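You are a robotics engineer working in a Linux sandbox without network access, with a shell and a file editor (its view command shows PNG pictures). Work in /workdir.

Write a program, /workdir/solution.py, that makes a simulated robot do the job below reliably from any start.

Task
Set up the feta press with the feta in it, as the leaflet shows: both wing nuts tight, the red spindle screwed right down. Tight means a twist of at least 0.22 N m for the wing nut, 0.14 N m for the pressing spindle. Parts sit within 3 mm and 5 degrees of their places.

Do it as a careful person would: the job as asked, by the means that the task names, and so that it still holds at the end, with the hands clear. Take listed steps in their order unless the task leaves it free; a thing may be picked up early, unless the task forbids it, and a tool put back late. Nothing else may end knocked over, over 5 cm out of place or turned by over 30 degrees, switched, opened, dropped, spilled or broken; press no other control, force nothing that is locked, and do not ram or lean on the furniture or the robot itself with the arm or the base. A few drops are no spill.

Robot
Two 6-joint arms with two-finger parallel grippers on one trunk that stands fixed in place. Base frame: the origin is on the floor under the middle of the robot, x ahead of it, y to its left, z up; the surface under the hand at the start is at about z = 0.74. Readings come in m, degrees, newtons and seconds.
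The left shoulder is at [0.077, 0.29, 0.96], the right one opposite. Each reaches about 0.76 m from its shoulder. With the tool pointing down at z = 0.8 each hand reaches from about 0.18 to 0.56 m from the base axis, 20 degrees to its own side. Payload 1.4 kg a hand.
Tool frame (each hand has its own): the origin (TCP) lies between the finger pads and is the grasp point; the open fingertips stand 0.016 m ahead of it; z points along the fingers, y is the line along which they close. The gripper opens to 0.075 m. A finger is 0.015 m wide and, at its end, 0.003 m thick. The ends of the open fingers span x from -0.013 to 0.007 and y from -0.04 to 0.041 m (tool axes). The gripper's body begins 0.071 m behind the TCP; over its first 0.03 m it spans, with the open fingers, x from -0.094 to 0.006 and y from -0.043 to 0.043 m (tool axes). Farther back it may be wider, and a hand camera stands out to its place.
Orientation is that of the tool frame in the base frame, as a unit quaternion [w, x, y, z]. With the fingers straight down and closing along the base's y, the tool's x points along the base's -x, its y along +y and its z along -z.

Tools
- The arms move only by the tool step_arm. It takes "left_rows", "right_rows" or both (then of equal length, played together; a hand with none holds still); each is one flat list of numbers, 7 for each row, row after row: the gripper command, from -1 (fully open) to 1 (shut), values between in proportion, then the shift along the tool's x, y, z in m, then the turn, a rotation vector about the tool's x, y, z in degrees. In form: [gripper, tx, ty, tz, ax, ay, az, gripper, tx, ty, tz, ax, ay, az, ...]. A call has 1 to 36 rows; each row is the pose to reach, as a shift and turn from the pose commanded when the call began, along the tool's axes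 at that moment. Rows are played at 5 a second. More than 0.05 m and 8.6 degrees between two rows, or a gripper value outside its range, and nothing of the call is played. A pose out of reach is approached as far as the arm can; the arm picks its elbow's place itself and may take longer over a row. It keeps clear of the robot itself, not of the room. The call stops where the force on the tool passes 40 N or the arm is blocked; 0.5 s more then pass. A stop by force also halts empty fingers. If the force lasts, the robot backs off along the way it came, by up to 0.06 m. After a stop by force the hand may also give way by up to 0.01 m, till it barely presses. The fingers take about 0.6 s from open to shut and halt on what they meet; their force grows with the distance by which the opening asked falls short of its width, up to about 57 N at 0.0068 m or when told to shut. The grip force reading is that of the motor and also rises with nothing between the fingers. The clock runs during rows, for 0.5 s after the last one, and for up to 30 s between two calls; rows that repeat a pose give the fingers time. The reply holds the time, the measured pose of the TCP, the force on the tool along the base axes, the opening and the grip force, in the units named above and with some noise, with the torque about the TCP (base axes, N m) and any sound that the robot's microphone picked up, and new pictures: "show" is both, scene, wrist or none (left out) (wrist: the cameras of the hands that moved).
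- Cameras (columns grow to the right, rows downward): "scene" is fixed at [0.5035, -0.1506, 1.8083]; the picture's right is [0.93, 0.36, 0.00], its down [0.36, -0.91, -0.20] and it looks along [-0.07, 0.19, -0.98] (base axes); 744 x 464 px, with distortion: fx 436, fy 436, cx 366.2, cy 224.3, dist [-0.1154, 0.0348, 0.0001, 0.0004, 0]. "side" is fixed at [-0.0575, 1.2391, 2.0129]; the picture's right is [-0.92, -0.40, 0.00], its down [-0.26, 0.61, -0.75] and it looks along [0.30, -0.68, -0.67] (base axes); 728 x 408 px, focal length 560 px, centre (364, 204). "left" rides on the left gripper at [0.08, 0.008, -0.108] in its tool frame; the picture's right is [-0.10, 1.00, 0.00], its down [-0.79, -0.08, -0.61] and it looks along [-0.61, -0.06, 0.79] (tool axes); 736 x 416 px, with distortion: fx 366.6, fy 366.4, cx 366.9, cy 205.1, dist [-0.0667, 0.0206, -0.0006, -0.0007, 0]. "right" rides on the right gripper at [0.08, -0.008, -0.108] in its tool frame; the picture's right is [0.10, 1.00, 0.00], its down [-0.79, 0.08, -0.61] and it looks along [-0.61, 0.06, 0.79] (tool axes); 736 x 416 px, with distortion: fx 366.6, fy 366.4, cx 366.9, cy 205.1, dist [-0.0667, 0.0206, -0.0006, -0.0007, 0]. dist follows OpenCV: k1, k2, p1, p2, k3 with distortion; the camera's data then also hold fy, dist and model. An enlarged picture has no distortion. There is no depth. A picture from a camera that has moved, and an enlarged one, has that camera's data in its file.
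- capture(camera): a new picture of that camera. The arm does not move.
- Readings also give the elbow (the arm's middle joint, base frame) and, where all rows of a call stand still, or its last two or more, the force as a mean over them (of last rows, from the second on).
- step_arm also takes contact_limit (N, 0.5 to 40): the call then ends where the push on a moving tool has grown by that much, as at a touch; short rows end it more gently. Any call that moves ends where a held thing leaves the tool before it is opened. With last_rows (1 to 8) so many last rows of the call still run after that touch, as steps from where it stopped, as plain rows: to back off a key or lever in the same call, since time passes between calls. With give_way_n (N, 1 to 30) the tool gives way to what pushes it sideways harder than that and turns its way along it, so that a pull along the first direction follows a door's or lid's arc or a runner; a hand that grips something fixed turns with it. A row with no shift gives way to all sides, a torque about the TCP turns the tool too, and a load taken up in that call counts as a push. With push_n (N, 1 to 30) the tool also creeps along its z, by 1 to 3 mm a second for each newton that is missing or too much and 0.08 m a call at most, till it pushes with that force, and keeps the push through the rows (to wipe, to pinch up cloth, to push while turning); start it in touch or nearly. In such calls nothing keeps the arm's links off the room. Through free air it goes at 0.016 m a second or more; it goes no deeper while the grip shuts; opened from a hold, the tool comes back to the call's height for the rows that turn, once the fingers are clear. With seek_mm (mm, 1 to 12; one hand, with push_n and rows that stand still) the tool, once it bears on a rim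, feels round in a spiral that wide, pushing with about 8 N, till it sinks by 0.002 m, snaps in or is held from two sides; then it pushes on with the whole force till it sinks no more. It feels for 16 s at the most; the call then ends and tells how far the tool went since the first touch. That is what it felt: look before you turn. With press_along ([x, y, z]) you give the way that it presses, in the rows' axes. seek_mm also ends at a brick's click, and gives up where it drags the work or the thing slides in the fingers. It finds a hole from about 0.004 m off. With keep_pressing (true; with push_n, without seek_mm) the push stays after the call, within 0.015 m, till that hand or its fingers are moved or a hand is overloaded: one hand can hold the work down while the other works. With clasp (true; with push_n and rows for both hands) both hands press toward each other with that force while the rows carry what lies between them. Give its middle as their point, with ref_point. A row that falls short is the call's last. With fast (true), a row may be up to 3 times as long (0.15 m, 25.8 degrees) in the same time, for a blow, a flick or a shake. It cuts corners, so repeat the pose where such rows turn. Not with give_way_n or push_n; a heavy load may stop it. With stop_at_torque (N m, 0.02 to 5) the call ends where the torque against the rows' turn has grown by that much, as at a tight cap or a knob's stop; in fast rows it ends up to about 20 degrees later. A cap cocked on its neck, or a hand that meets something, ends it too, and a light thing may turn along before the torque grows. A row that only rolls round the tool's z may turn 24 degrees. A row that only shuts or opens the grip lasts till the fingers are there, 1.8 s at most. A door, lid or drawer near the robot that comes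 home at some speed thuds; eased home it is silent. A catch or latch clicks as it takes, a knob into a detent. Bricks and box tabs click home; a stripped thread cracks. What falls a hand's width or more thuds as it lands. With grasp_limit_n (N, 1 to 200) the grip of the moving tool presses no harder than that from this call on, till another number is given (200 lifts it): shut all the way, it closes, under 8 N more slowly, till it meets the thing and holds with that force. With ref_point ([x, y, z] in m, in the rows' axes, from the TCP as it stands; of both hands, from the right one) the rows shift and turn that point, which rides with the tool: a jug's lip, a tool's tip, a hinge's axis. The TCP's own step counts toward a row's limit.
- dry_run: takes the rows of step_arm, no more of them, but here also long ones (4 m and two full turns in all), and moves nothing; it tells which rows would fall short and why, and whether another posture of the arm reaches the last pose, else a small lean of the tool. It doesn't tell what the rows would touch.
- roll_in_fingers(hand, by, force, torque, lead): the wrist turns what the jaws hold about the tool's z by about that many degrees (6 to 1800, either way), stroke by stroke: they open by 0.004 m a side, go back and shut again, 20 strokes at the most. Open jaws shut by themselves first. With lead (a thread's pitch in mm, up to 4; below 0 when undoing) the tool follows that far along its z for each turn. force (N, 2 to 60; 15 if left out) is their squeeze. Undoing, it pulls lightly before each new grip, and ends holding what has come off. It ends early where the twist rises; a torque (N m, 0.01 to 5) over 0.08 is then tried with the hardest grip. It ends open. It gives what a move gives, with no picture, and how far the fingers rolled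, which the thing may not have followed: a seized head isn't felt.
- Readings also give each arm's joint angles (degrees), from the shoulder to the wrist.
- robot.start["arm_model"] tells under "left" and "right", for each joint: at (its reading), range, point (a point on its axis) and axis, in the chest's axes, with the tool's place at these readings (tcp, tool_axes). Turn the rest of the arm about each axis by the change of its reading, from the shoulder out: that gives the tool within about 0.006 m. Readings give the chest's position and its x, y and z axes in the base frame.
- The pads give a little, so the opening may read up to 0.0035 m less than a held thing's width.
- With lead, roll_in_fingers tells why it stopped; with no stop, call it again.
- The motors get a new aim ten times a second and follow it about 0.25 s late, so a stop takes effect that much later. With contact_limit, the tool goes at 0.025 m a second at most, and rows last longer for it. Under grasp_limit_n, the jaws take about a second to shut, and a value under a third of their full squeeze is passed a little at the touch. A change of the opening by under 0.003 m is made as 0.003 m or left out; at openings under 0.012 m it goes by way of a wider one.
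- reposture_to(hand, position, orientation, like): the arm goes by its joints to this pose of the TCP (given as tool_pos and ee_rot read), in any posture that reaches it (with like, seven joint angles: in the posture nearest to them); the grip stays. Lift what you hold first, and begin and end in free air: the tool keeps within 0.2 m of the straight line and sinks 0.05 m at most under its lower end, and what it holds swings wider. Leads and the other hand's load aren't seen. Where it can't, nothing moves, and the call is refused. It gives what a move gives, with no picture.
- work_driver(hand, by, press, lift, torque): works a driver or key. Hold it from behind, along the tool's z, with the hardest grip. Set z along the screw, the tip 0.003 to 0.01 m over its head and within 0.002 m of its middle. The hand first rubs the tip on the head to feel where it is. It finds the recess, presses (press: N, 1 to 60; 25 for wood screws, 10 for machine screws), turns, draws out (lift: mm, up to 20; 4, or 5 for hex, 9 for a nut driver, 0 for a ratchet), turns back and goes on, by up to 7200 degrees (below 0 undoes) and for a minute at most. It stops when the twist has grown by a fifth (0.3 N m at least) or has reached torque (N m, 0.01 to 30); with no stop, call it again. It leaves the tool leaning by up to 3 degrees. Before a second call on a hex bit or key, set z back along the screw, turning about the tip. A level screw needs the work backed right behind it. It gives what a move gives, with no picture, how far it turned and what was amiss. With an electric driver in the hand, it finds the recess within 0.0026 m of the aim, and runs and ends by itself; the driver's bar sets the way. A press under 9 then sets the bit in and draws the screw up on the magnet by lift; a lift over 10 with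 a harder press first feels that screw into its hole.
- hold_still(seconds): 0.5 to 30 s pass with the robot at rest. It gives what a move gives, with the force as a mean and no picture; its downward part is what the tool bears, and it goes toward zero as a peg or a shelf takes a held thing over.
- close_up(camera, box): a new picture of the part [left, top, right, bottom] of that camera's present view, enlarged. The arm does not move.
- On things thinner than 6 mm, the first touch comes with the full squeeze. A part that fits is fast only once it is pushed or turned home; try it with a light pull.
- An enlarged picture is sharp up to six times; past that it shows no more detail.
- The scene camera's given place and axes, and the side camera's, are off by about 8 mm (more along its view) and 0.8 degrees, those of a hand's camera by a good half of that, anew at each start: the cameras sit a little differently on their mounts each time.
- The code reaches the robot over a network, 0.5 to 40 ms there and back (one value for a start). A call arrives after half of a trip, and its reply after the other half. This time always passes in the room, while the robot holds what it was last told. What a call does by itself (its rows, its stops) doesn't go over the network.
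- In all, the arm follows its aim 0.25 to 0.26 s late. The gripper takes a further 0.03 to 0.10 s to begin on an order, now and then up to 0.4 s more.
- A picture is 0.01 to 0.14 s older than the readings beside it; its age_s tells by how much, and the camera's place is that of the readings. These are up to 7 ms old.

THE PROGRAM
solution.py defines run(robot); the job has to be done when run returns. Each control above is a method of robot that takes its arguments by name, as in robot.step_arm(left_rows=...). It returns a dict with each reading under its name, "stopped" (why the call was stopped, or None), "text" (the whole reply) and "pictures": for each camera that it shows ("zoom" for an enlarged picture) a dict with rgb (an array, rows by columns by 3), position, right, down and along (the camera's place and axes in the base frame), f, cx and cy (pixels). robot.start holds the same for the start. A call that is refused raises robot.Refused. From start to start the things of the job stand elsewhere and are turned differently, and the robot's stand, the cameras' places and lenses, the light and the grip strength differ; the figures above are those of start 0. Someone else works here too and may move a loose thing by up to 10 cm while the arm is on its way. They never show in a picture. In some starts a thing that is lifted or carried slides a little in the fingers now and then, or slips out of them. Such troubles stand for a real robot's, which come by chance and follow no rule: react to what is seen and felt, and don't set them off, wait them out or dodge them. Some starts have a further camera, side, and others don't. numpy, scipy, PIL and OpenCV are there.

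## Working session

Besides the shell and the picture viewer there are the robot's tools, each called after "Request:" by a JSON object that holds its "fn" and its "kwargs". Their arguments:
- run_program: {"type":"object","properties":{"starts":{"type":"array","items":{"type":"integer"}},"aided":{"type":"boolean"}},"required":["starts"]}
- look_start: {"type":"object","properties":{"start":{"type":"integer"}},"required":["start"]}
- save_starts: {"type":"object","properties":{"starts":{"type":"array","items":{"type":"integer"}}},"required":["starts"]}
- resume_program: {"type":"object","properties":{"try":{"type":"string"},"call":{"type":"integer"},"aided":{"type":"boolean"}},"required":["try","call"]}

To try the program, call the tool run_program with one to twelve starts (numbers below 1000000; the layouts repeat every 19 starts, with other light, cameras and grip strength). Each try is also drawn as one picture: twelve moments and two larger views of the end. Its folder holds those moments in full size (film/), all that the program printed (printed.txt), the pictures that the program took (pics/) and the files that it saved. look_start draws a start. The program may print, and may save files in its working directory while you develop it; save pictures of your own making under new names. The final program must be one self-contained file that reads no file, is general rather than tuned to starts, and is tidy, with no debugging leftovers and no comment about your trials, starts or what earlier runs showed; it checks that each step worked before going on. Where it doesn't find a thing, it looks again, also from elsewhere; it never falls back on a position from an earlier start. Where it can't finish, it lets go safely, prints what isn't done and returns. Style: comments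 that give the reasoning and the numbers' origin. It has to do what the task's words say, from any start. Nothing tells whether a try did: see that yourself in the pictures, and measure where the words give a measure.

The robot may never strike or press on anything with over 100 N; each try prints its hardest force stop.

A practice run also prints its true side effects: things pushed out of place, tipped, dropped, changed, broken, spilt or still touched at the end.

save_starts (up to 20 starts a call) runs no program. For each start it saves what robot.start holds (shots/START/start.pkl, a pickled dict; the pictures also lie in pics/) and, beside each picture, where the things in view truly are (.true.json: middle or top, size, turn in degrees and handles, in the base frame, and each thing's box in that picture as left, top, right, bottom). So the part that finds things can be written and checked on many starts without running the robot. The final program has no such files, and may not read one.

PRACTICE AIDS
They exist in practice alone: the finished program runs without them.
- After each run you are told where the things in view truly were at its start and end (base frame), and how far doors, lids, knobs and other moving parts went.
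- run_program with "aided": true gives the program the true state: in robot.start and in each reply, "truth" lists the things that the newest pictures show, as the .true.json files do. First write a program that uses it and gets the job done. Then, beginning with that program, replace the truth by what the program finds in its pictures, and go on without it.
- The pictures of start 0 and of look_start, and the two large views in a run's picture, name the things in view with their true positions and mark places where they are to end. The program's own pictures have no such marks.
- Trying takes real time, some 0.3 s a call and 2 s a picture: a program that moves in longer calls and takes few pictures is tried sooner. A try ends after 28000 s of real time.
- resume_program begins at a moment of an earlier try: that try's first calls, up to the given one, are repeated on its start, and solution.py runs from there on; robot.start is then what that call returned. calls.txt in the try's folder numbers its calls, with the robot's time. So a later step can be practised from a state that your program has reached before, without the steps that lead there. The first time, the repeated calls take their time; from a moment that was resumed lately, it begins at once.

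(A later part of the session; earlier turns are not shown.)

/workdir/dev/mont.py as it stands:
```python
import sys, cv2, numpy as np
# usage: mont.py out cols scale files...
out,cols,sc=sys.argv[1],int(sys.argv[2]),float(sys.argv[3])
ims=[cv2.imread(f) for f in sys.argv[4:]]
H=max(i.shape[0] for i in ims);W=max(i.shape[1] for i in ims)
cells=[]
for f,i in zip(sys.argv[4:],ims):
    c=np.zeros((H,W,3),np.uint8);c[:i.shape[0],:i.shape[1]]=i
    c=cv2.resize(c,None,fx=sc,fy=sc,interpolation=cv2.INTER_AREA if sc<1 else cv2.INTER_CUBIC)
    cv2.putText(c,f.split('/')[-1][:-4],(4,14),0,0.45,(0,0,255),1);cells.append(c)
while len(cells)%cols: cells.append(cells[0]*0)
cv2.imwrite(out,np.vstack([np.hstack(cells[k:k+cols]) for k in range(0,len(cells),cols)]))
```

```bash
cd /workdir; ls runs/035_start70/ov | tail -22 | tr '\n' ' '; python3 dev/mont.py /tmp/m.jpg 2 0.9 runs/035_start70/ov/0215_feta.jpg runs/035_start70/ov/0219_feta.jpg runs/035_start70/ov/0221_feta.jpg runs/035_start70/ov/0224_feta.jpg; dev/lg 035_start66 258 276 230 | grep -v "route rows\|steer miss\|see base\|see bar\|see drain\|see tray"
```

```text
0213_base.jpg 0213_feta.jpg 0215_base.jpg 0215_feta.jpg 0219_feta.jpg 0219_mould.jpg 0221_base.jpg 0221_feta.jpg 0224_feta.jpg 0227_feta.jpg 0230_feta.jpg 0233_feta.jpg 0236_feta.jpg 0239_feta.jpg 0242_feta.jpg 0245_feta.jpg 0248_feta.jpg 0251_feta.jpg 0254_feta.jpg 0257_feta.jpg 0260_feta.jpg 0263_feta.jpg  258 395.6 step l 2 p [384.5 164.4 887.4] q [-23 17 105 44 4 -15] w53.8 g8 F [0.6, 0.0, -3.8] M [0.02, -0.03, 0.02] 
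 259 395.6 see feta left f366 True [0.45 0.99 n112] [0.81 0.98 n111] d [-7.7 1. 0.7 1.9 13.1 0.2]
 259 395.6 aim [-7.7 1.8 69.2 2.1 13.2 0.3] stray 9.3 infingers [4.5 -0.1 -1. -0.4 10.9 -0.3]
 259 395.6 >> line_up left 
 260 397.3 step l 3 p [378.6 165.8 880.5] q [-25 6 122 26 8 -16] w53.8 g8 F [1.2, 0.0, -2.7] M [0.02, 0.04, -0.01] 
 261 398.2 step l 2 p [380.8 164.3 879.8] q [-25 6 122 25 8 -16] w53.8 g8 F [-0.7, 0.7, -2.1] M [-0.02, 0.06, -0.01] 
 262 399.2 step l 2 p [381.9 163.7 879.2] q [-25 6 122 25 8 -16] w53.8 g7 F [-1.2, 0.6, -2.5] M [0.01, 0.0, 0.0] 
 263 400.1 step l 2 p [382.6 164.4 879.6] q [-24 6 122 25 8 -16] w53.8 g7 F [-0.6, -0.1, -2.1] M [0.02, 0.05, -0.02] 
 264 400.1 see feta left f366 True [0.80 0.96 n111] [0.80 0.96 n111] d [-0.2 -0.1 0.2 -0.1 0.2 -0.1]
 264 400.1 aim [-0.6 -0.1 61.8 -0.3 0. -0.5] stray 1.0 infingers [4.7 -0.2 -1.3 -0.3 11.1 -0.3]
 265 401.5 step l 2 p [384.2 163.9 879.7] q [-25 7 122 25 8 -16] w53.8 g8 F [-1.3, 0.5, -2.4] M [-0.02, 0.0, -0.02] 
 266 402.5 step l 2 p [382. 164.3 878.2] q [-25 7 122 25 9 -16] w53.8 g8 F [-0.2, -0.4, -2.7] M [0.02, 0.02, -0.06] 
 267 403.4 step l 2 p [383.9 164. 880.2] q [-25 6 122 25 8 -16] w53.8 g8 F [-0.1, 0.1, -2.9] M [0.01, 0.02, 0.02] 
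 268 404.4 step l 2 p [383.8 164.1 880.5] q [-25 7 121 25 8 -16] w53.8 g7 F [-0.5, -0.5, -2.0] M [0.0, -0.02, 0.02] 
 269 404.4 see feta left f366 True [0.79 0.96 n110] [0.79 0.97 n110] d [-0.1 -0.1 0. -0.1 -0. -0.1]
 269 404.4 aim [0.7 -0.5 63.1 -0.2 -0.2 -0.1] stray 0.9 infingers [4.7 -0.3 -1.3 -0.1 11. -0.2]
 270 406.9 step l 2 {'contact_limit': 3} p [382.3 165.1 847.2] q [-25 10 126 17 9 -16] w53.8 g8 F [0.4, -0.7, -1.4] M [0.03, 0.05, -0.02] 
 270 406.9 >> release left 
 271 407.8 step l 1 p [383.9 164.6 847.3] q [-24 10 126 17 8 -16] w59.9 g0 F [-0.04, 0.01, -0.19] M [0.0, 0.0, -0.01] 
 272 408.7 step l 2 p [368.5 165.6 882.8] q [-26 3 125 24 9 -17] w59.9 g0 F [0.6, -0.6, -0.3] M [-0.01, -0.02, -0.01] 
 273 408.7 see mould left f366 True [0.86 1.00 n241] [0.86 1.00 n241] d [-0.3 -0.5 0.4 -0. -0.1 0.1]
 273 408.7 see feta left f366 True [0.65 0.95 n75] [0.83 0.93 n55] d [0.6 0.6 -9.6 1.5 -4. 0.3]
 273 408.7 EST dra[0.5, 0.5, 27.5, 0.5] mou[-0.7, 0.4, 34.5, 0.1] fet[-0.1, 1.1, 24.8, 0.3] tra[-0.3, 0.6, 23.9, 0.2]
 273 408.7 TRU tra[-1.1, 0.9, 33.0]+0 dra[0.0, 0.0, 42.0]+0 mou[-1.0, -0.1, 61.0]+0 fet[-3.1, 0.7, 54.0]+0
 273 408.7 !! stack the feta sits 0.9 mm aside, -9.7 mm high and 4.2 degrees askew
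 273 408.7 TROUBLE the feta sits 0.9 mm aside, -9.7 mm high and 4.2 degrees askew
 273 408.7 >> recover 
 273 408.7 >> stack feta 
 274 419.6 step l 10 p [368.9 176.8 894.8] q [-23 23 96 59 1 6] w59.9 g0 F [-0.97, 0.69, -0.15] M [0.02, 0.0, 0.01] 
 275 419.6 see green board left f366 True [0.82 0.98 n130] d [-2.7 -0.7 -0.7 0. 0.3 -0.3]
 275 419.6 see feta left f366 True [0.86 0.94 n49] [0.87 0.93 n44] d [5.4 -2.5 -0.3 -0.2 1. 1.1]
 276 419.6 see feta left f649 True [0.77 0.93 n45] d [0.2 0.6 -0.1 1. 0.1 0.8]
 276 419.6 !! stack there is no way to bring the feta to its place
 276 419.6 TROUBLE there is no way to bring the feta to its place
 276 419.6 >> recover 
 276 419.6 >> stack feta 
```

```bash
cd /workdir; sed -n 1,200p dev/src/p70*.py
```

```text
# --------------------------------------------------------------------------------------
# Moving and looking
# --------------------------------------------------------------------------------------
class Trouble(Exception):
    """A step didn't work out as planned; it is worth another try."""


class Lost(Trouble):
    """A thing isn't where it was believed to be."""

    def __init__(self, thing, why="isn't where it was"):
        super().__init__(f"the {thing.kind} {why}")
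        self.thing = thing


class Blocked(Trouble):
    """The arm has met something where there should be nothing."""


STRIDE, SWING = 0.04, 7.5 * DEG  # the most for one row: a little under what step_arm allows
# Out of the scene camera's way; with a load, still over the table.
PARKED = {hand: joints(hand, pose((0.1, 0.55 * s, 1.0), rot(Z, 80 * s) @ DOWN)) for hand, s in zip(HANDS, (1, -1))}
ASIDE = {hand: joints(hand, pose((0.4, 0.42 * s, 0.95), rot(Z, 30 * s) @ DOWN)) for hand, s in zip(HANDS, (1, -1))}
LANDMARKS = ("base", "green board", "tray", "drain", "mould", "feta", "plate", "tube", "bar", "spindle")
# By how much a thing on the table may have moved: hardly, or noticeably.
STILL, NUDGED, PUSHED = spread(0, 0), spread((0.7, 0.7, 0.05), (0.03, 0.03, 0.5)), spread((10, 10, 0.5), (0.5, 0.5, 12))
SCREWED = spread((0.3, 0.3, 2), (0.5, 0.5, 15))  # a part on its thread may not have followed the fingers


def rows_apart(A, B):
    d = gap(A, B)
    return max(np.linalg.norm(d[:3]) / STRIDE, np.linalg.norm(d[3:]) / SWING)


class Rig:
    def __init__(self, robot):
        self.robot, self.world = robot, World(robot.start)
        self.arms = list(self.world.arms.values())
        self.lenses = {hand: Picture(robot.start["pictures"][hand]) for hand in HANDS}

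    def call(self, control, **arguments):
        try:
            reply = getattr(self.robot, control)(**arguments)
        except self.robot.Refused as refusal:
            raise Trouble(f"{control} was refused: {refusal}") from refusal
        for arm in self.arms:
            if arm.hand + "_tool_pos" in reply:
                arm.note(reply)
        return reply

    def play(self, arm, readings, **options):
        """Leads the tool through poses, given as they should read; tells whether it was stopped. The rows
        count from the reading, not from the last command: what the arm trails by then cancels, and a stop
        leaves nothing to track."""
        while True:
            rows, last, turn = [], arm.read, np.zeros(3)
            while readings and len(rows) < 36 * 7:
                n = max(int(np.ceil(rows_apart(last, readings[0]) / (3 if options.get("fast") else 1) - 0.05)), 1)
                last = nudge(last, gap(last, readings[0]) / n)
                readings = readings[n == 1:]
                step = inv(arm.read) @ last
                short = rotvec(step[:3, :3]) / DEG
                turn = min(short, short - 360 * unit(short), key=lambda v: np.linalg.norm(v - turn))  # on past 180 degrees
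                rows += [arm.grip, *step[:3, 3], *turn]
            arm.asked = last
            stopped = self.call("step_arm", **{arm.hand + "_rows": [float(v) for v in rows]}, **options)["stopped"]
            if arm.held and (arm.width < max(0.3 * arm.pinch, arm.pinch - 7 * MM) or "left the tool" in (stopped or "")):
                raise Lost(arm.held, "has slipped")
            if stopped or not readings:
                return stopped

    def move(self, arm, T, **options):
        """In a straight line to the true pose T."""
        return self.play(arm, [forward(arm.hand, arm.aim(T))[0]] * 2, **options)

    def steer(self, arm, T, within=MM):
        """The same in free air. Friction leaves the tool off at random, by some 0.7 mm sideways and 1 mm in
        height, so it is tried again while it is off by more than within, or twice that in height."""
        for k in range(4):
            if self.move(arm, T) or (k and np.linalg.norm(gap(arm.T, T)[:3]) > 8 * MM):
                raise Blocked("the arm was stopped on its way")
            if np.linalg.norm(gap(arm.T, T) * [1, 1, 0.5, 0.04, 0.04, 0.04]) < within:
                break

    def feel(self, arm, T, limit):
        """To T or to a touch; tells whether it touched. Friction may feign a touch, but a true one stops a second try as well."""
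        for k in range(6):
            before = arm.T
            if not self.move(arm, T, contact_limit=limit):
                return False
            if k and np.linalg.norm(gap(before, arm.T)[:3]) < 2 * MM:
                break
        return True

    def jaws(self, arm, width, **options):
        arm.grip = float(np.clip(1 - 2 * width / OPEN, -1, 1))
        self.play(arm, [arm.read], **options)

    def route(self, arm, goal):
        """Tool readings on the way to the joint readings goal: up, across by the joints, and down again, no
        higher than it takes to keep 15 mm clear. An empty hand also keeps above the rods' height, in case
        something has been moved; a load is carried low, in case it slips."""
        def climb(q, level):
            T = forward(arm.hand, q)[0]
            ups = np.linspace(0, max(level - T[2, 3], 0), 6)[1:]
            low, high = np.minimum(LOWEST, q), np.maximum(HIGHEST, q)
            tools = [attainable(arm.hand, shifted(T, up * Z), functools.partial(joints, arm.hand)) if up else T for up in ups]
            return [q, *joints(arm.hand, np.array(tools), low[2]).clip(low, high)]

        load = apply(arm.held.local, arm.held.shape.cloud) if arm.held else np.zeros((1, 3))
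        far = np.linalg.norm(forward(arm.hand, goal)[0][:3, 3] - arm.read[:3, 3]) > 0.08
        relief, bent, best = Relief(self.world), arm.bent(goal), None
        for level, draw_in in itertools.product(np.arange(0.91 if far and not arm.held else 0.79, 1.12, 0.03), (0, 25)):
            rise, fall = climb(arm.q, level), climb(goal, level)[::-1]
            halfway = ((rise[-1] + fall[0]) / 2 + draw_in * np.array([0, -1, 0.5, 0, 0, 0])).clip(LOWEST, HIGHEST)
            corners = rise + [halfway] + fall
            path = [q for a, b in zip(corners, corners[1:]) for q in np.linspace(a, b, int(np.abs(b - a).max() / 2.5) + 2)[1:]]
            chains = [forward(arm.hand, q + bent) for q in path]
            tools = np.array([shifted(chain[0], arm.errors[12:15]) for chain in chains])
            wrists = np.array([chain[1][3:5] for chain in chains]) - 45 * MM * Z
            lack = np.max([relief.gripper_lack(tools, arm.width, level=2), relief.lack(wrists, 2),
                           relief.lack(load @ tools[:, :3, :3].transpose(0, 2, 1) + tools[:, None, :3, 3], 2)], 0)
            lengths = np.linalg.norm(np.diff(tools[:, :3, 3], axis=0), axis=1)
            sideways = np.linalg.norm(np.diff(tools[:, :2], axis=0) * [0.1, 0.1, 0.1, 1], axis=(1, 2))
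            risk = float(np.maximum(lack[1:] + 6 * MM, 0) @ sideways)
            cost = lengths.sum() + 1e4 * risk
            if best is None or cost < best[0]:
                best = cost, path, (rise[-1], fall[0])
            if not risk:
                break
        _, path, corners = best
        readings, last = [], arm.read
        poses = [forward(arm.hand, q)[0] for q in path]
        for q, T, following in zip(path, poses, poses[1:] + [None]):
            at_corner = any(np.allclose(q, corner) for corner in corners) and rows_apart(last, T) > 0.05
            if following is None or at_corner or rows_apart(last, following) > 1:
                readings += [T] * (1 + at_corner)  # the arm trails, and would cut the corner
                last = T
        return readings + [last]

    def fly(self, arm, goal):
        if self.play(arm, self.route(arm, goal)):
            raise Blocked("the arm was stopped on its way")

    def park(self, arm):
        goal = (ASIDE if arm.held else PARKED)[arm.hand]
        if np.abs(arm.q - goal).max() > 10:
            self.fly(arm, goal)

    def travel(self, arm, T):
        """To the true pose T, or as near to it as the arm gets at that height. One arm works at a time."""
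        self.park(self.arms[arm is self.arms[0]])
        reading = forward(arm.hand, arm.aim(attainable(arm.hand, T, arm.aims)))[0]
        self.fly(arm, joints(arm.hand, reading, LOWEST[2]).clip(LOWEST, HIGHEST))

    def measure(self, thing, picture, camera, *slacks, mover=None):
        """Fits the thing in the picture. True: seen and taken in. False: not there. None: out of sight.
        slacks: by how much it, or the mover that it rides on, may have moved, likeliest first; a later one
        has to fit clearly better."""
        world, mover, best = self.world, mover or thing, None
        blockers, lever = world.blockers(thing, camera), about(thing.T[:3, 3] - mover.T[:3, 3])
        for k, slack in enumerate(slacks or [STILL]):
            cov = 2 * (world.doubt(thing, camera) + lever @ slack @ lever.T)  # wide, since the filter tends to be too sure
            fit = Fit(picture, camera.T, thing.shape, thing.T, cov, blockers)
            if not fit.in_view:
                return None
            merit = fit.support + 0.4 * fit.tint - (0.05 + 3 / len(fit.sight.edge)) * k  # few edges are easily fitted by chance
            if convincing(thing.kind, fit, 0.06 if k else -0.06, 0.35) and (best is None or merit > best[0]):
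                best = merit, fit, slack
        if best is None:
            return False
        world.loosen(mover, best[2])
        world.accept(thing, camera, best[1])
        return True

    def snap(self, arm):
        return Picture(self.call("capture", camera=arm.hand)["pictures"][arm.hand])

    def enlarged(self, picture, camera, points, most=4):
        """A close-up of the part of the picture that shows these points."""
        u = picture.project(apply(inv(camera.T), points))
        low, high = u.min(0) - 25, u.max(0) + 25
        size = picture.size * np.clip(((high - low) / picture.size).max(), 1 / most, 1)
        corner = np.clip((low + high - size) / 2, 0, picture.size - size)
        box = [int(v) for v in np.r_[corner, corner + size]]
        return Picture(self.call("close_up", camera=camera.kind, box=box)["pictures"]["zoom"])

    def share(self, thing, picture, camera):
        """How much of a thing's edges the picture should show."""
        return Sight(picture, camera.T, thing.shape, thing.T, self.world.blockers(thing, camera)).share

    def get_bearings(self, arm, picture, skip=None):
        """Measures whatever large things the picture shows and the filter isn't sure of, largest first."""
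        for thing in sorted(self.world.all(*LANDMARKS), key=lambda t: LANDMARKS.index(t.kind)):
            unsure = np.trace(self.world.doubt(thing, arm.camera)[:3, :3]) > (1.5 * MM) ** 2
            if unsure and thing not in (skip, arm.held) and np.linalg.norm(thing.T[:3, 3] - arm.T[:3, 3]) < 0.4:
                if self.share(thing, picture, arm.camera) > 0.45:
                    self.measure(thing, picture, arm.camera)
```

View /tmp/m.jpg

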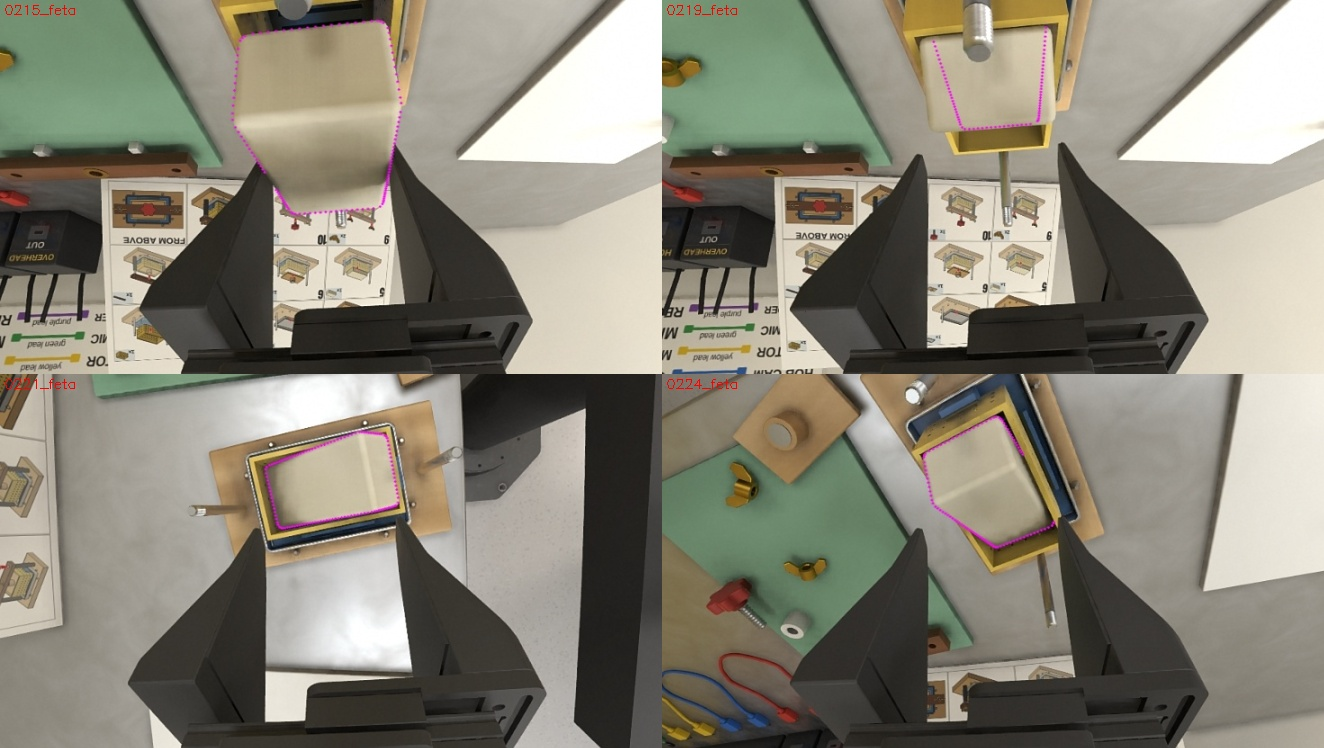

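```bash
cd /workdir; python3 dev/mont.py /tmp/m2.jpg 2 0.9 runs/035_start66/ov/0269_feta.jpg runs/035_start66/ov/0273_feta.jpg runs/035_start66/ov/0275_feta.jpg runs/035_start74/ov/0213_feta.jpg; dev/lg 035_start74 200 226 230 | grep -v "route rows\|steer miss\|see base\|see bar\|see drain\|see tray"; for r in runs/035_*; do echo $r; grep -A1 "EST.*fet" $r/log.txt | head -2 | cut -c1-200; done
```

```text
 200 292.3 step r 3 p [440.2 22.2 879.1] q [40 54 46 67 11 -43] w54.1 g6 F [0.9, 1.0, -1.4] M [-0.03, -0.01, -0.01] 
 201 293.2 step r 2 p [442.4 23.8 881.3] q [40 55 46 67 12 -43] w54.1 g6 F [-1.3, -0.4, -3.3] M [-0.01, 0.0, -0.01] 
 202 294.1 step r 2 p [440.6 22.6 877.5] q [40 54 47 66 12 -43] w54.1 g6 F [2.3, 1.6, -2.6] M [0.0, -0.04, 0.03] 
 203 295.1 step r 2 p [441.3 23.6 880.4] q [40 54 46 67 12 -43] w54.1 g6 F [1.6, 0.5, -3.0] M [0.02, 0.03, 0.02] 
 204 295.1 see feta right f366 True [0.82 0.98 n117] [0.82 0.98 n117] d [-0. -0.1 0.1 -0.2 0.1 0.1]
 204 295.1 aim [0.1 -1.7 60.2 -0.1 0.3 0.4] stray 1.9 infingers [-0.5 -0.2 0.6 0.5 -0.5 -0.1]
 205 296.4 step r 2 p [441.9 25.5 884.1] q [40 54 46 67 11 -43] w54.1 g6 F [-1.8, -2.0, -2.4] M [-0.01, -0.01, -0.04] 
 206 297.3 step r 2 p [441.5 24.1 880.9] q [40 54 47 66 11 -42] w54.1 g6 F [-1.6, -1.1, -3.1] M [0.02, -0.03, 0.03] 
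 207 297.3 see feta right f366 True [0.84 0.98 n111] [0.84 0.98 n111] d [-0. 0. -0. 0.1 -0. -0.1]
 207 297.3 aim [0.2 0.5 63. 0.2 -0.2 -0.1] stray 0.6 infingers [-0.5 -0.2 0.7 0.5 -0.6 -0.]
 208 299.0 step r 2 {'contact_limit': 3} p [440.3 23.1 863.6] q [40 54 50 63 11 -42] w54.1 g6 F [1.6, 0.9, -1.7] M [0.0, 0.01, 0.01] STOP stopped in row 1 (right hand): touch; the commanded pose now lies on the row's line, as far 
 209 300.4 step r 2 {'contact_limit': 4} p [440.2 23.1 849.5] q [40 54 54 59 11 -42] w54.1 g6 F [1.3, 0.8, -1.6] M [0.0, 0.03, -0.01] 
 209 300.4 >> release right 
 210 301.3 step r 1 p [440.9 23.3 849.] q [40 54 54 59 11 -42] w61.0 g0 F [1.94, 1.43, -0.55] M [-0.02, 0.02, -0.02] 
 211 302.2 step r 2 p [441.5 15.1 888.2] q [39 52 49 66 11 -43] w61.0 g0 F [-0.2, -1.3, -1.1] M [-0.02, -0.03, -0.02] 
 212 302.2 see mould right f366 True [0.82 0.97 n222] [0.82 0.97 n222] d [0.3 0.3 0.1 0. 0. 0.1]
 212 302.2 see feta right f366 True [0.62 0.98 n76] [0.83 1.00 n68] d [1.6 6.1 -8.7 -6.8 -4. 0.7]
 213 302.2 see feta right f634 True [0.76 1.00 n20] d [0.9 0.2 -0. 1.5 -1.6 0.3]
 213 302.2 EST dra[0.5, 1.0, 27.9, 0.1] tra[-0.6, 0.3, 23.6, -0.3] fet[7.1, -2.1, 25.7, 0.9] mou[0.5, -0.2, 34.3, 0.2]
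 213 302.2 TRU tra[-1.0, -0.1, 33.0]+0 dra[-1.0, -0.1, 42.0]+0 mou[0.0, 0.0, 61.0]+0 fet[1.1, -0.9, 54.0]+0
 213 302.2 !! stack the feta sits 6.8 mm aside, -8.6 mm high and 7.8 degrees askew
 213 302.2 TROUBLE the feta sits 6.8 mm aside, -8.6 mm high and 7.8 degrees askew
 213 302.2 >> recover 
 213 302.2 >> stack feta 
 214 316.5 step r 35 p [104. -538.4 1003.3] q [-80 6 93 80 0 -1] w61.0 g0 F [0.22, -1.38, 0.37] M [0.0, -0.02, 0.0] 
 215 322.2 step l 26 p [381. 75.5 858.5] q [-35 20 113 20 4 -3] w12.9 g0 F [-0.3, -0.2, 0.6] M [0.02, 0.0, -0.01] 
 216 322.2 see plate left f366 True [0.81 0.88 n295] d [1.8 -0.1 0.4 -0.1 0. 0.3]
 216 322.2 see feta left f366 True [0.75 0.94 n26] [0.54 0.77 n29] d [5. -0.3 4.8 5.4 -0.4 0.4]
 217 322.2 see feta left f803 True [0.70 1.00 n17] d [0. -0. 0.5 0.3 0.5 0.3]
 217 322.2 !! stack there is no way to bring the feta to its place
 217 322.2 TROUBLE there is no way to bring the feta to its place
 217 322.2 >> recover 
 217 322.2 >> stack feta 
 218 337.7 step l 6 p [380.3 57.3 865.1] q [-39 22 108 24 13 -20] w12.9 g0 F [-0.72, 0.7, -0.08] M [-0.02, -0.02, 0.01] 
 219 337.7 see plate left f366 True [0.81 0.86 n243] d [-0.8 -1. 0.9 -0.2 0.1 -0.1]
 219 337.7 see feta left f366 True [0.85 1.00 n36] [0.76 0.35 n46] d [-5.7 -8.5 2.5 0.1 1.4 -0.1]
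 220 337.7 see feta left f844 True [0.87 1.00 n35] d [-1.1 0.2 0.5 0.1 1.3 0.1]
 220 337.7 !! stack there is no way to bring the feta to its place
 220 337.7 TROUBLE there is no way to bring the feta to its place
 220 337.7 >> recover 
 220 337.7 >> stack feta 
 220 337.7 CHECKPOINT plate after call 220
 220 337.7 >> stack plate 
 220 337.7 leg plate right grasp [-1.3 -2.2 32.7] z [0.13, 0.22, -0.97] y [0.87, -0.5, -0.0] direct cpu 1.0
 220 337.7 >> take right plate 
 221 352.5 step l 28 p [87.2 559.8 1005.6] q [81 5 94 81 1 0] w12.9 g0 F [-0.14, 0.49, -0.39] M [0.04, 0.0, 0.01] 
 222 356.7 step r 18 p [398.2 -209.2 861.8] q [1 17 117 40 16 103] w61.0 g0 F [0.3, 0.2, 1.4] M [-0.02, 0.04, 0.0] 
 223 356.7 see plate right f366 True [0.85 0.95 n254] [0.85 0.95 n254] d [0.2 -0.5 -1.3 -0.1 -0.2 0.1]
 224 356.7 see plate right f717 True [0.78 0.95 n256] d [0.1 0. 0. 0.1 0. 0.]
 225 358.0 step r 1 {'grasp_limit_n': 200} p [397.9 -207.9 862.5] q [1 17 117 40 16 103] w40.1 g0 F [-0.25, -0.13, 0.53] M [0.0, 0.02, 0.03] 
 226 359.2 step r 3 p [399.5 -202.8 808.6] q [1 25 121 28 16 104] w40.1 g0 F [0.0, -0.6, 0.4] M [0.0, -0.03, 0.05] 
runs/035_start57
 170  260.0  EST dra[0.1, -0.0, 27.5, 0.3] mou[-0.2, -0.2, 34.6, 0.4] tra[0.5, -0.5, 23.9, 0.4] fet[-0.8, -2.8, 34.6, -0.8]
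 170  260.0  TRU tra[1.0, -0.1, 33.0]+0 dra[1.0, -0.1, 42.0]+0 mou[0.1, 1.0, 61.0]+1 fet[-0.1, -1.0, 54.0]+0
runs/035_start58
 215  313.4  EST dra[-0.8, -0.4, 28.0, 0.1] mou[-0.1, 0.3, 34.5, -0.2] tra[-1.1, 0.5, 23.8, 0.3] fet[-0.1, 2.4, 34.3, -0.0]
 215  313.4  TRU tra[1.3, -0.5, 33.0]+0 dra[0.9, 0.4, 42.0]-1 mou[0.0, 0.0, 61.0]-1 fet[-0.5, -1.3, 54.0]-1
runs/035_start60
 166  214.0  EST dra[-0.3, 0.2, 27.7, -0.4] mou[-0.2, 0.8, 34.2, -0.1] tra[-0.2, -0.2, 23.4, -0.0] fet[-1.0, -2.2, 33.9, -0.2]
 166  214.0  TRU tra[-0.7, -0.7, 33.0]+0 dra[0.0, 0.0, 42.0]-1 mou[-0.7, 0.7, 61.0]+0 fet[-0.7, -0.7, 54.0]+0
runs/035_start63
 230  344.7  EST dra[0.8, 0.4, 27.7, -0.3] mou[0.6, -1.3, 34.3, -0.1] tra[-1.2, 0.4, 24.0, 0.0] fet[0.6, -4.0, 34.3, -0.7]
 230  344.7  TRU tra[1.0, -1.0, 33.0]+0 dra[0.0, 0.0, 42.0]-1 mou[-1.0, 1.0, 61.0]-1 fet[-1.0, 1.0, 54.0]-1
runs/035_start66
 273  408.7  EST dra[0.5, 0.5, 27.5, 0.5] mou[-0.7, 0.4, 34.5, 0.1] fet[-0.1, 1.1, 24.8, 0.3] tra[-0.3, 0.6, 23.9, 0.2]
 273  408.7  TRU tra[-1.1, 0.9, 33.0]+0 dra[0.0, 0.0, 42.0]+0 mou[-1.0, -0.1, 61.0]+0 fet[-3.1, 0.7, 54.0]+0
runs/035_start67
 177  264.1  EST dra[0.5, 0.1, 27.7, -0.0] mou[0.3, -0.7, 34.4, 0.1] tra[0.2, -0.4, 24.0, -0.0] fet[1.6, 2.7, 33.8, 0.6]
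 177  264.1  TRU tra[0.1, 1.0, 33.0]+0 dra[-1.0, 0.1, 42.0]+0 mou[-0.9, 1.1, 61.0]+1 fet[-3.1, -0.8, 54.0]+1
runs/035_start70
runs/035_start71
 197  296.0  EST dra[0.5, -0.5, 27.6, -0.1] mou[0.8, 0.3, 34.4, 0.2] tra[0.6, -0.1, 24.6, 0.5] fet[1.6, 3.5, 34.0, 0.3]
 197  296.0  TRU tra[0.0, 0.0, 33.0]+1 dra[-0.2, -2.0, 42.0]+1 mou[-0.3, -3.0, 61.0]+1 fet[-1.4, -3.9, 54.0]+2
runs/035_start73
 523  629.8  EST dra[1.4, 1.1, 27.3, 0.4] mou[0.3, 0.3, 34.0, 0.2] tra[-0.4, 0.7, 24.0, 0.2] fet[-0.1, -3.2, 33.7, 0.3]
 523  629.8  TRU tra[-1.0, 0.0, 33.0]+0 dra[-0.0, -1.0, 42.0]+0 mou[0.0, 0.0, 61.0]+0 fet[1.0, 1.0, 54.0]+0
runs/035_start74
 213  302.2  EST dra[0.5, 1.0, 27.9, 0.1] tra[-0.6, 0.3, 23.6, -0.3] fet[7.1, -2.1, 25.7, 0.9] mou[0.5, -0.2, 34.3, 0.2]
 213  302.2  TRU tra[-1.0, -0.1, 33.0]+0 dra[-1.0, -0.1, 42.0]+0 mou[0.0, 0.0, 61.0]+0 fet[1.1, -0.9, 54.0]+0[ WARN:0@0.016] global loadsave.cpp:275 findDecoder imread_('runs/035_start74/ov/0213_feta.jpg'): can't open/read file: check file path/integrity
Traceback (most recent call last):
  File "/workdir/dev/mont.py", line 5, in <module>
    H=max(i.shape[0] for i in ims);W=max(i.shape[1] for i in ims)
  File "/workdir/dev/mont.py", line 5, in <genexpr>
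    H=max(i.shape[0] for i in ims);W=max(i.shape[1] for i in ims)
          ^^^^^^^
AttributeError: 'NoneType' object has no attribute 'shape'
```

```bash
cd /workdir; dev/lg 035_start73 270 525 200 | grep -v "route rows\|steer miss\|see base\|see bar\|see drain\|see tray\|see mould\|see green\|see plate\|see spindle\|see tube\|see nut" | grep "grasp_limit_n': 5\|TROUBLE\|leg\|taken\|infingers\|g[1-9] F\|text" | cut -c1-190 | head -90
```

```text
 270 364.6 step l 7 p [391.4 155.4 928.4] q [-23 13 101 50 5 -21] w54.0 g8 F [-0.36, -0.09, -2.31] M [0.05, -0.01, -0.03] 
 271 364.6 aim [0.5 -1.9 110.2 -0.5 -0.4 -0.7] stray 2.7 infingers [-1.6 -0.3 0.9 0.3 -0.7 0.]
 272 365.9 step l 3 p [392. 157.4 880.9] q [-23 16 108 41 5 -21] w54.0 g8 F [-1.3, 0.3, -1.2] M [0.01, 0.0, 0.01] 
 273 366.9 step l 2 p [390.6 155.6 880.2] q [-23 16 108 41 6 -22] w54.0 g8 F [0.0, -0.6, -1.4] M [0.0, -0.02, 0.0] 
 274 367.8 step l 2 p [390.4 157.2 878.4] q [-23 16 109 40 5 -22] w54.0 g8 F [0.7, -0.9, -2.1] M [0.0, 0.06, 0.03] 
 275 368.7 step l 2 p [391.1 156.7 879.7] q [-23 16 108 40 5 -22] w54.0 g8 F [-0.8, -0.2, -3.9] M [-0.02, -0.03, 0.0] 
 276 368.7 aim [2.5 1.1 61.4 0.1 -0.5 0.1] stray 2.7 infingers [-1.7 -0.3 1.1 0.3 -0.8 0.1]
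 277 370.0 step l 2 p [390.3 156.7 881.2] q [-23 16 108 41 5 -22] w54.0 g8 F [-0.5, 0.3, -2.2] M [0.01, -0.04, 0.01] 
 278 370.9 step l 2 p [389.6 155.6 881.] q [-23 16 108 41 5 -22] w54.0 g8 F [0.9, -0.4, -2.5] M [-0.01, -0.03, 0.02] 
 279 371.8 step l 2 p [388.9 156.2 880.4] q [-23 16 108 41 5 -22] w54.0 g8 F [0.7, 0.2, -2.2] M [-0.02, -0.01, 0.0] 
 280 372.7 step l 2 p [389.4 156. 880.1] q [-23 16 108 41 5 -22] w54.0 g8 F [-0.9, -0.3, -3.0] M [0.01, -0.02, 0.03] 
 281 372.7 aim [0.4 -0.3 61.7 0.1 0.1 -0.] stray 0.6 infingers [-1.7 -0.3 1.1 0.3 -0.8 0.1]
 282 374.6 step l 2 {'contact_limit': 3} p [389.9 155.9 867.2] q [-23 17 110 38 5 -22] w54.0 g8 F [0.1, -0.7, -2.9] M [0.0, -0.07, -0.04] STOP stopped in row 1 (left hand): touch; the comman
 283 376.1 step l 2 {'contact_limit': 4} p [392.9 155. 851.1] q [-23 19 112 33 5 -22] w54.0 g8 F [2.0, -0.5, -0.7] M [0.02, 0.04, 0.01] 
 284 377.0 step l 2 p [391.2 155.7 882.] q [-23 16 107 41 5 -22] w54.0 g8 F [0.0, 0.4, -2.7] M [-0.03, 0.0, 0.02] 
 285 377.0 TROUBLE the feta isn't in the fingers as it was
 286 380.0 hold l 0 {'seconds': 2} p [392. 156.6 881.9] q [-23 16 107 41 5 -22] w54.0 g7 F [-0.26, -0.14, -2.71] M [0.02, 0.0, 0.01] 
 287 383.8 step l 14 p [382.3 390. 860.2] q [18 14 115 38 9 -42] w54.0 g8 F [-0.4, -0.4, -2.0] M [0.0, 0.0, -0.04] 
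 288 386.6 step l 4 {'contact_limit': 4} p [381.5 388.5 813.1] q [18 20 121 28 9 -42] w54.0 g8 F [0.2, 1.1, -1.4] M [-0.03, 0.04, -0.03] STOP stopped in row 2 (left hand): touch; the command
 289 387.6 step l 3 {'contact_limit': 4} p [381.5 388.4 808.8] q [18 20 121 27 9 -42] w54.0 g8 F [-0.4, 0.4, -3.1] M [0.0, 0.01, -0.03] STOP stopped in row 1 (left hand): touch; the commande
 290 388.9 step l 3 {'contact_limit': 4} p [381.8 388.9 801.2] q [18 21 121 25 9 -42] w54.0 g7 F [1.3, -0.4, -2.9] M [-0.02, -0.02, 0.0] STOP stopped in row 1 (left hand): touch; the command
 291 390.0 step l 3 {'contact_limit': 4} p [382.5 389.2 796.3] q [18 22 122 24 9 -42] w54.0 g8 F [-0.1, -1.3, -2.1] M [0.01, -0.02, -0.01] STOP stopped in row 1 (left hand): touch; the comma
 292 391.0 step l 3 {'contact_limit': 4} p [382.6 389. 795.9] q [18 22 122 24 9 -42] w54.0 g8 F [1.2, -0.8, 3.6] M [0.01, 0.15, 0.03] STOP stopped in row 1 (left hand): touch; the commanded 
 308 396.8 leg feta left grasp [-2.8 0. 43.6] z [0.26, 0.0, -0.97] y [0.0, 1.0, 0.0] direct cpu 0.0
 319 415.1 step l 1 {'grasp_limit_n': 5} p [384.1 388.9 793.5] q [17 23 121 25 10 -43] w54.8 g4 F [-0.39, -0.35, 0.42] M [-0.03, 0.01, -0.04] 
 320 416.5 TROUBLE the feta has slipped
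 337 425.0 leg feta left grasp [-2.8 0. 43.6] z [0.26, 0.0, -0.97] y [0.0, 1.0, 0.0] direct cpu 0.0
 347 440.0 step l 1 {'grasp_limit_n': 5} p [383.5 389.1 793.3] q [17 23 121 25 11 -43] w54.4 g8 F [-0.57, -0.18, 0.4] M [0.01, -0.02, 0.0] 
 348 441.0 step l 2 p [383.9 388.8 816.8] q [17 20 118 31 11 -43] w54.4 g7 F [-0.1, -0.1, -3.2] M [0.01, 0.0, -0.03] 
 349 441.0 taken [-0.7 -0.9 -0.3 1.2 -1.3 -0.3]
 349 441.0 leg feta left grasp [-2.5 -0. 43.2] z [0.24, 0.02, -0.97] y [0.0, 1.0, 0.02] direct cpu 0.0
 350 444.0 TROUBLE the feta has slipped
 351 446.5 hold l 0 {'seconds': 2} p [396.1 291.2 917.1] q [-1 9 108 47 3 -7] w0.0 g8 F [-0.15, -0.18, -0.08] M [0.02, 0.01, 0.01] 
 367 452.1 leg feta left grasp [2.8 0. 43.6] z [-0.26, 0.0, -0.97] y [0.0, 1.0, 0.0] direct cpu 0.0
 377 467.1 step l 1 {'grasp_limit_n': 5} p [400.9 331.1 794.5] q [12 45 89 57 -6 -16] w54.0 g8 F [0.0, 0.04, 0.57] M [0.08, 0.02, 0.03] 
 378 468.0 step l 2 p [403.3 331.7 816.] q [12 43 88 60 -6 -16] w54.0 g8 F [-0.3, -0.3, -2.5] M [-0.01, 0.0, 0.02] 
 379 468.0 taken [-1. -0.1 0.2 0. -1.8 0.4]
 379 468.0 leg feta left grasp [3.3 -0. 44.] z [-0.29, 0.0, -0.96] y [-0.01, 1.0, 0.0] via [460.3 341.1 752.] cpu 2.8
 380 476.9 step l 27 p [455.2 332.6 822.3] q [-7 30 108 38 14 99] w54.0 g8 F [-1.04, 0.26, -2.04] M [-0.04, -0.02, -0.03] 
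 381 476.9 aim [-5.2 -6.9 25.9 -2.2 1.1 0.8] stray 9.2 infingers [-1.4 -0.2 0.4 0.1 -2.3 0.]
 382 478.1 step l 2 p [459.9 338.3 801.5] q [-7 33 110 32 17 100] w54.0 g8 F [-0.8, 0.5, -2.6] M [-0.01, 0.01, 0.03] 
 383 479.0 step l 2 {'contact_limit': 3} p [459.8 338.1 796.4] q [-7 34 110 31 17 100] w54.0 g8 F [-0.1, -0.6, -1.9] M [-0.04, 0.0, 0.01] 
 386 480.8 leg feta left grasp [2.8 0. 43.6] z [-0.26, 0.0, -0.97] y [-0.0, -1.0, -0.0] direct cpu 0.0
 397 497.8 step l 1 {'grasp_limit_n': 5} p [459.4 340.4 794.3] q [7 33 104 34 14 -65] w54.8 g4 F [-0.45, -0.06, 0.02] M [0.01, -0.02, -0.01] 
 398 499.2 TROUBLE the feta has slipped
 415 508.3 leg feta left grasp [-2.8 0. 43.6] z [0.26, 0.0, -0.97] y [0.0, 1.0, 0.0] direct cpu 3.0
 420 520.3 TROUBLE the feta isn't where it was
 434 525.3 leg feta left grasp [2.8 0. 43.6] z [-0.26, 0.0, -0.97] y [0.0, 1.0, 0.0] direct cpu 3.1
 443 542.3 step l 1 {'grasp_limit_n': 5} p [375.7 339.6 794.6] q [22 33 111 42 -13 -50] w54.0 g7 F [-0.27, -0.13, 0.3] M [0.0, -0.04, -0.01] 
 444 543.2 step l 2 p [376.5 340.8 817.5] q [22 30 110 46 -12 -50] w54.0 g6 F [0.5, 0.4, -2.5] M [-0.02, -0.01, 0.04] 
 445 543.2 taken [-1.6 0.1 0.2 -0.2 -1.6 0.2]
 445 543.2 leg feta left grasp [2.6 -0. 44.1] z [-0.29, -0.0, -0.96] y [-0.0, 1.0, -0.0] via [403. 396.5 752.] cpu 2.9
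 446 549.5 step l 13 p [396.9 399.1 820.5] q [34 22 121 33 -16 -96] w54.0 g7 F [0.48, 0.27, -2.49] M [0.01, 0.02, 0.02] 
 447 549.5 aim [-6.2 0.9 23.2 0.7 1.8 0.1] stray 6.3 infingers [-2.1 0. 0.5 -0.3 -2.1 0.]
 448 550.6 step l 2 p [401.6 398.6 802.2] q [34 25 123 26 -18 -96] w54.0 g6 F [0.2, -0.3, -2.7] M [0.02, 0.06, 0.0] 
 449 551.5 step l 2 {'contact_limit': 3} p [402.1 398.9 797.5] q [34 26 123 25 -18 -96] w54.0 g6 F [0.0, -0.3, -2.5] M [0.02, 0.02, -0.04] 
 452 553.4 leg feta left grasp [2.8 0. 43.6] z [-0.26, 0.0, -0.97] y [-0.0, -1.0, -0.0] direct cpu 0.0
 464 572.1 step l 1 {'grasp_limit_n': 5} p [403.8 397.6 795.4] q [18 26 115 30 -14 68] w53.6 g10 F [-0.39, -0.24, 0.97] M [-0.07, 0.01, 0.01] 
 465 573.0 step l 2 p [403.4 397.5 817.9] q [18 23 113 35 -14 68] w54.0 g7 F [0.3, -0.6, -2.8] M [-0.02, 0.02, -0.03] 
 466 573.0 taken [-0.3 -0.2 1.3 -0.1 -1.3 0.1]
 466 573.0 leg feta left grasp [2.4 -0.2 44.8] z [-0.24, 0.0, -0.97] y [0.0, -1.0, -0.0] direct cpu 0.0
 467 576.1 TROUBLE the feta has slipped
 484 585.0 leg feta left grasp [2.8 0. 43.6] z [-0.26, 0.0, -0.97] y [-0.0, -1.0, -0.0] direct cpu 0.0
 493 602.6 step l 1 {'grasp_limit_n': 5} p [403.1 391.6 795.3] q [17 25 117 27 -14 62] w54.0 g8 F [-0.17, -0.11, 0.79] M [-0.04, 0.04, 0.0] 
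 494 603.5 step l 2 p [400.8 390.9 818.3] q [17 22 115 33 -14 62] w54.0 g7 F [-0.6, -1.0, -2.7] M [0.02, -0.01, 0.03] 
 495 603.5 taken [-0.2 -0.3 1. 0.1 -0.6 0.1]
 495 603.5 leg feta left grasp [2.9 -0.2 44.5] z [-0.25, -0.0, -0.97] y [0.0, -1.0, 0.0] direct cpu 0.0
 496 606.6 step l 10 p [392.3 274.5 928.6] q [-3 7 108 48 0 -1] w54.0 g8 F [0.49, 0.02, -2.41] M [-0.02, 0.01, -0.01] 
 497 606.6 aim [0.3 116.8 109.2 -0. 0.1 -1.8] stray 118.4 infingers [0. -0.2 0.7 0.2 -0.4 0.4]
 498 609.0 step l 7 p [393.6 157. 933.5] q [-23 13 99 52 6 -22] w54.0 g8 F [-0.9, 0.37, -2.73] M [0.01, -0.01, 0.02] 
 499 609.0 aim [1.3 0.4 114.5 0. -0.4 -0.2] stray 1.5 infingers [-0.1 -0.2 0.8 0.3 -0.6 0.4]
 500 610.4 step l 3 p [391. 159. 882.3] q [-23 16 108 41 6 -22] w54.0 g8 F [-1.8, 1.1, -1.5] M [0.0, 0.05, 0.01] 
 501 611.3 step l 2 p [390.8 155.8 879.7] q [-23 16 108 41 6 -23] w54.0 g7 F [-0.8, 0.0, -2.5] M [-0.01, 0.04, -0.03] 
 502 612.2 step l 2 p [394.7 156.4 880.4] q [-23 17 107 40 5 -23] w54.0 g8 F [-0.3, 0.3, -3.3] M [0.01, -0.02, -0.02] 
 503 613.1 step l 2 p [393.6 156.4 880.9] q [-23 16 107 41 5 -23] w54.0 g8 F [0.6, -0.6, -2.4] M [-0.01, -0.03, -0.01] 
 504 613.1 aim [0.7 1. 62. 0.4 -0.1 0.8] stray 2.0 infingers [-0. -0.2 0.9 0.2 -0.6 0.5]
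 505 614.4 step l 2 p [392. 156.6 880.1] q [-23 16 108 41 5 -22] w54.0 g8 F [0.8, -0.6, -1.7] M [0.0, -0.03, 0.03] 
 506 615.3 step l 2 p [392.1 155.6 881.2] q [-23 16 108 41 5 -22] w54.0 g8 F [-0.1, -0.1, -3.2] M [-0.01, -0.05, 0.0] 
 507 616.2 step l 2 p [392.3 156.4 881.1] q [-23 16 108 40 5 -22] w54.0 g8 F [0.4, 0.0, -2.4] M [-0.01, -0.01, 0.0] 
 508 617.1 step l 2 p [393.9 155.7 882.2] q [-23 16 107 40 5 -22] w54.0 g8 F [-0.8, 1.9, -3.7] M [-0.02, -0.02, 0.02] 
 509 617.1 aim [2.3 -0.5 63.3 -0. -0.3 -0.3] stray 2.5 infingers [-0. -0.2 0.9 0.2 -0.6 0.5]
 510 618.4 step l 2 p [391.3 155.6 880.3] q [-23 16 108 40 5 -22] w54.0 g8 F [1.3, -0.4, -1.9] M [0.0, 0.01, 0.0] 
 511 619.3 step l 2 p [391.5 156.1 880.8] q [-23 16 108 40 5 -22] w54.0 g8 F [0.9, -0.9, -2.3] M [0.01, -0.02, 0.01] 
 512 620.2 step l 2 p [392.5 156.9 880.9] q [-23 16 108 40 5 -22] w54.0 g7 F [-0.2, 0.2, -2.8] M [0.0, 0.01, 0.01] 
 513 621.1 step l 2 p [393.2 155.2 882.4] q [-23 16 107 41 5 -22] w54.0 g8 F [-0.5, 0.4, -1.3] M [-0.02, -0.03, 0.0] 
 514 621.1 aim [1.4 -1.1 63.2 0. -0.1 0.] stray 1.8 infingers [-0.1 -0.2 1. 0.2 -0.7 0.5]
 515 622.5 step l 2 p [390.9 156.9 879.9] q [-23 16 108 41 5 -22] w54.0 g8 F [0.4, -0.1, -2.6] M [0.01, 0.03, -0.02] 
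 516 623.4 step l 2 p [391.3 156.7 880.4] q [-23 16 108 41 5 -22] w54.0 g7 F [0.6, -0.6, -2.2] M [-0.02, 0.0, -0.02] 
 517 624.3 step l 2 p [391.8 156.7 881.2] q [-23 16 108 40 5 -22] w54.0 g7 F [0.6, 0.2, -2.6] M [0.03, 0.02, -0.03] 
 518 624.3 aim [0.7 0.4 62. -0.1 -0.2 -0.2] stray 1.0 infingers [-0.1 -0.2 1. 0.3 -0.7 0.5]
```

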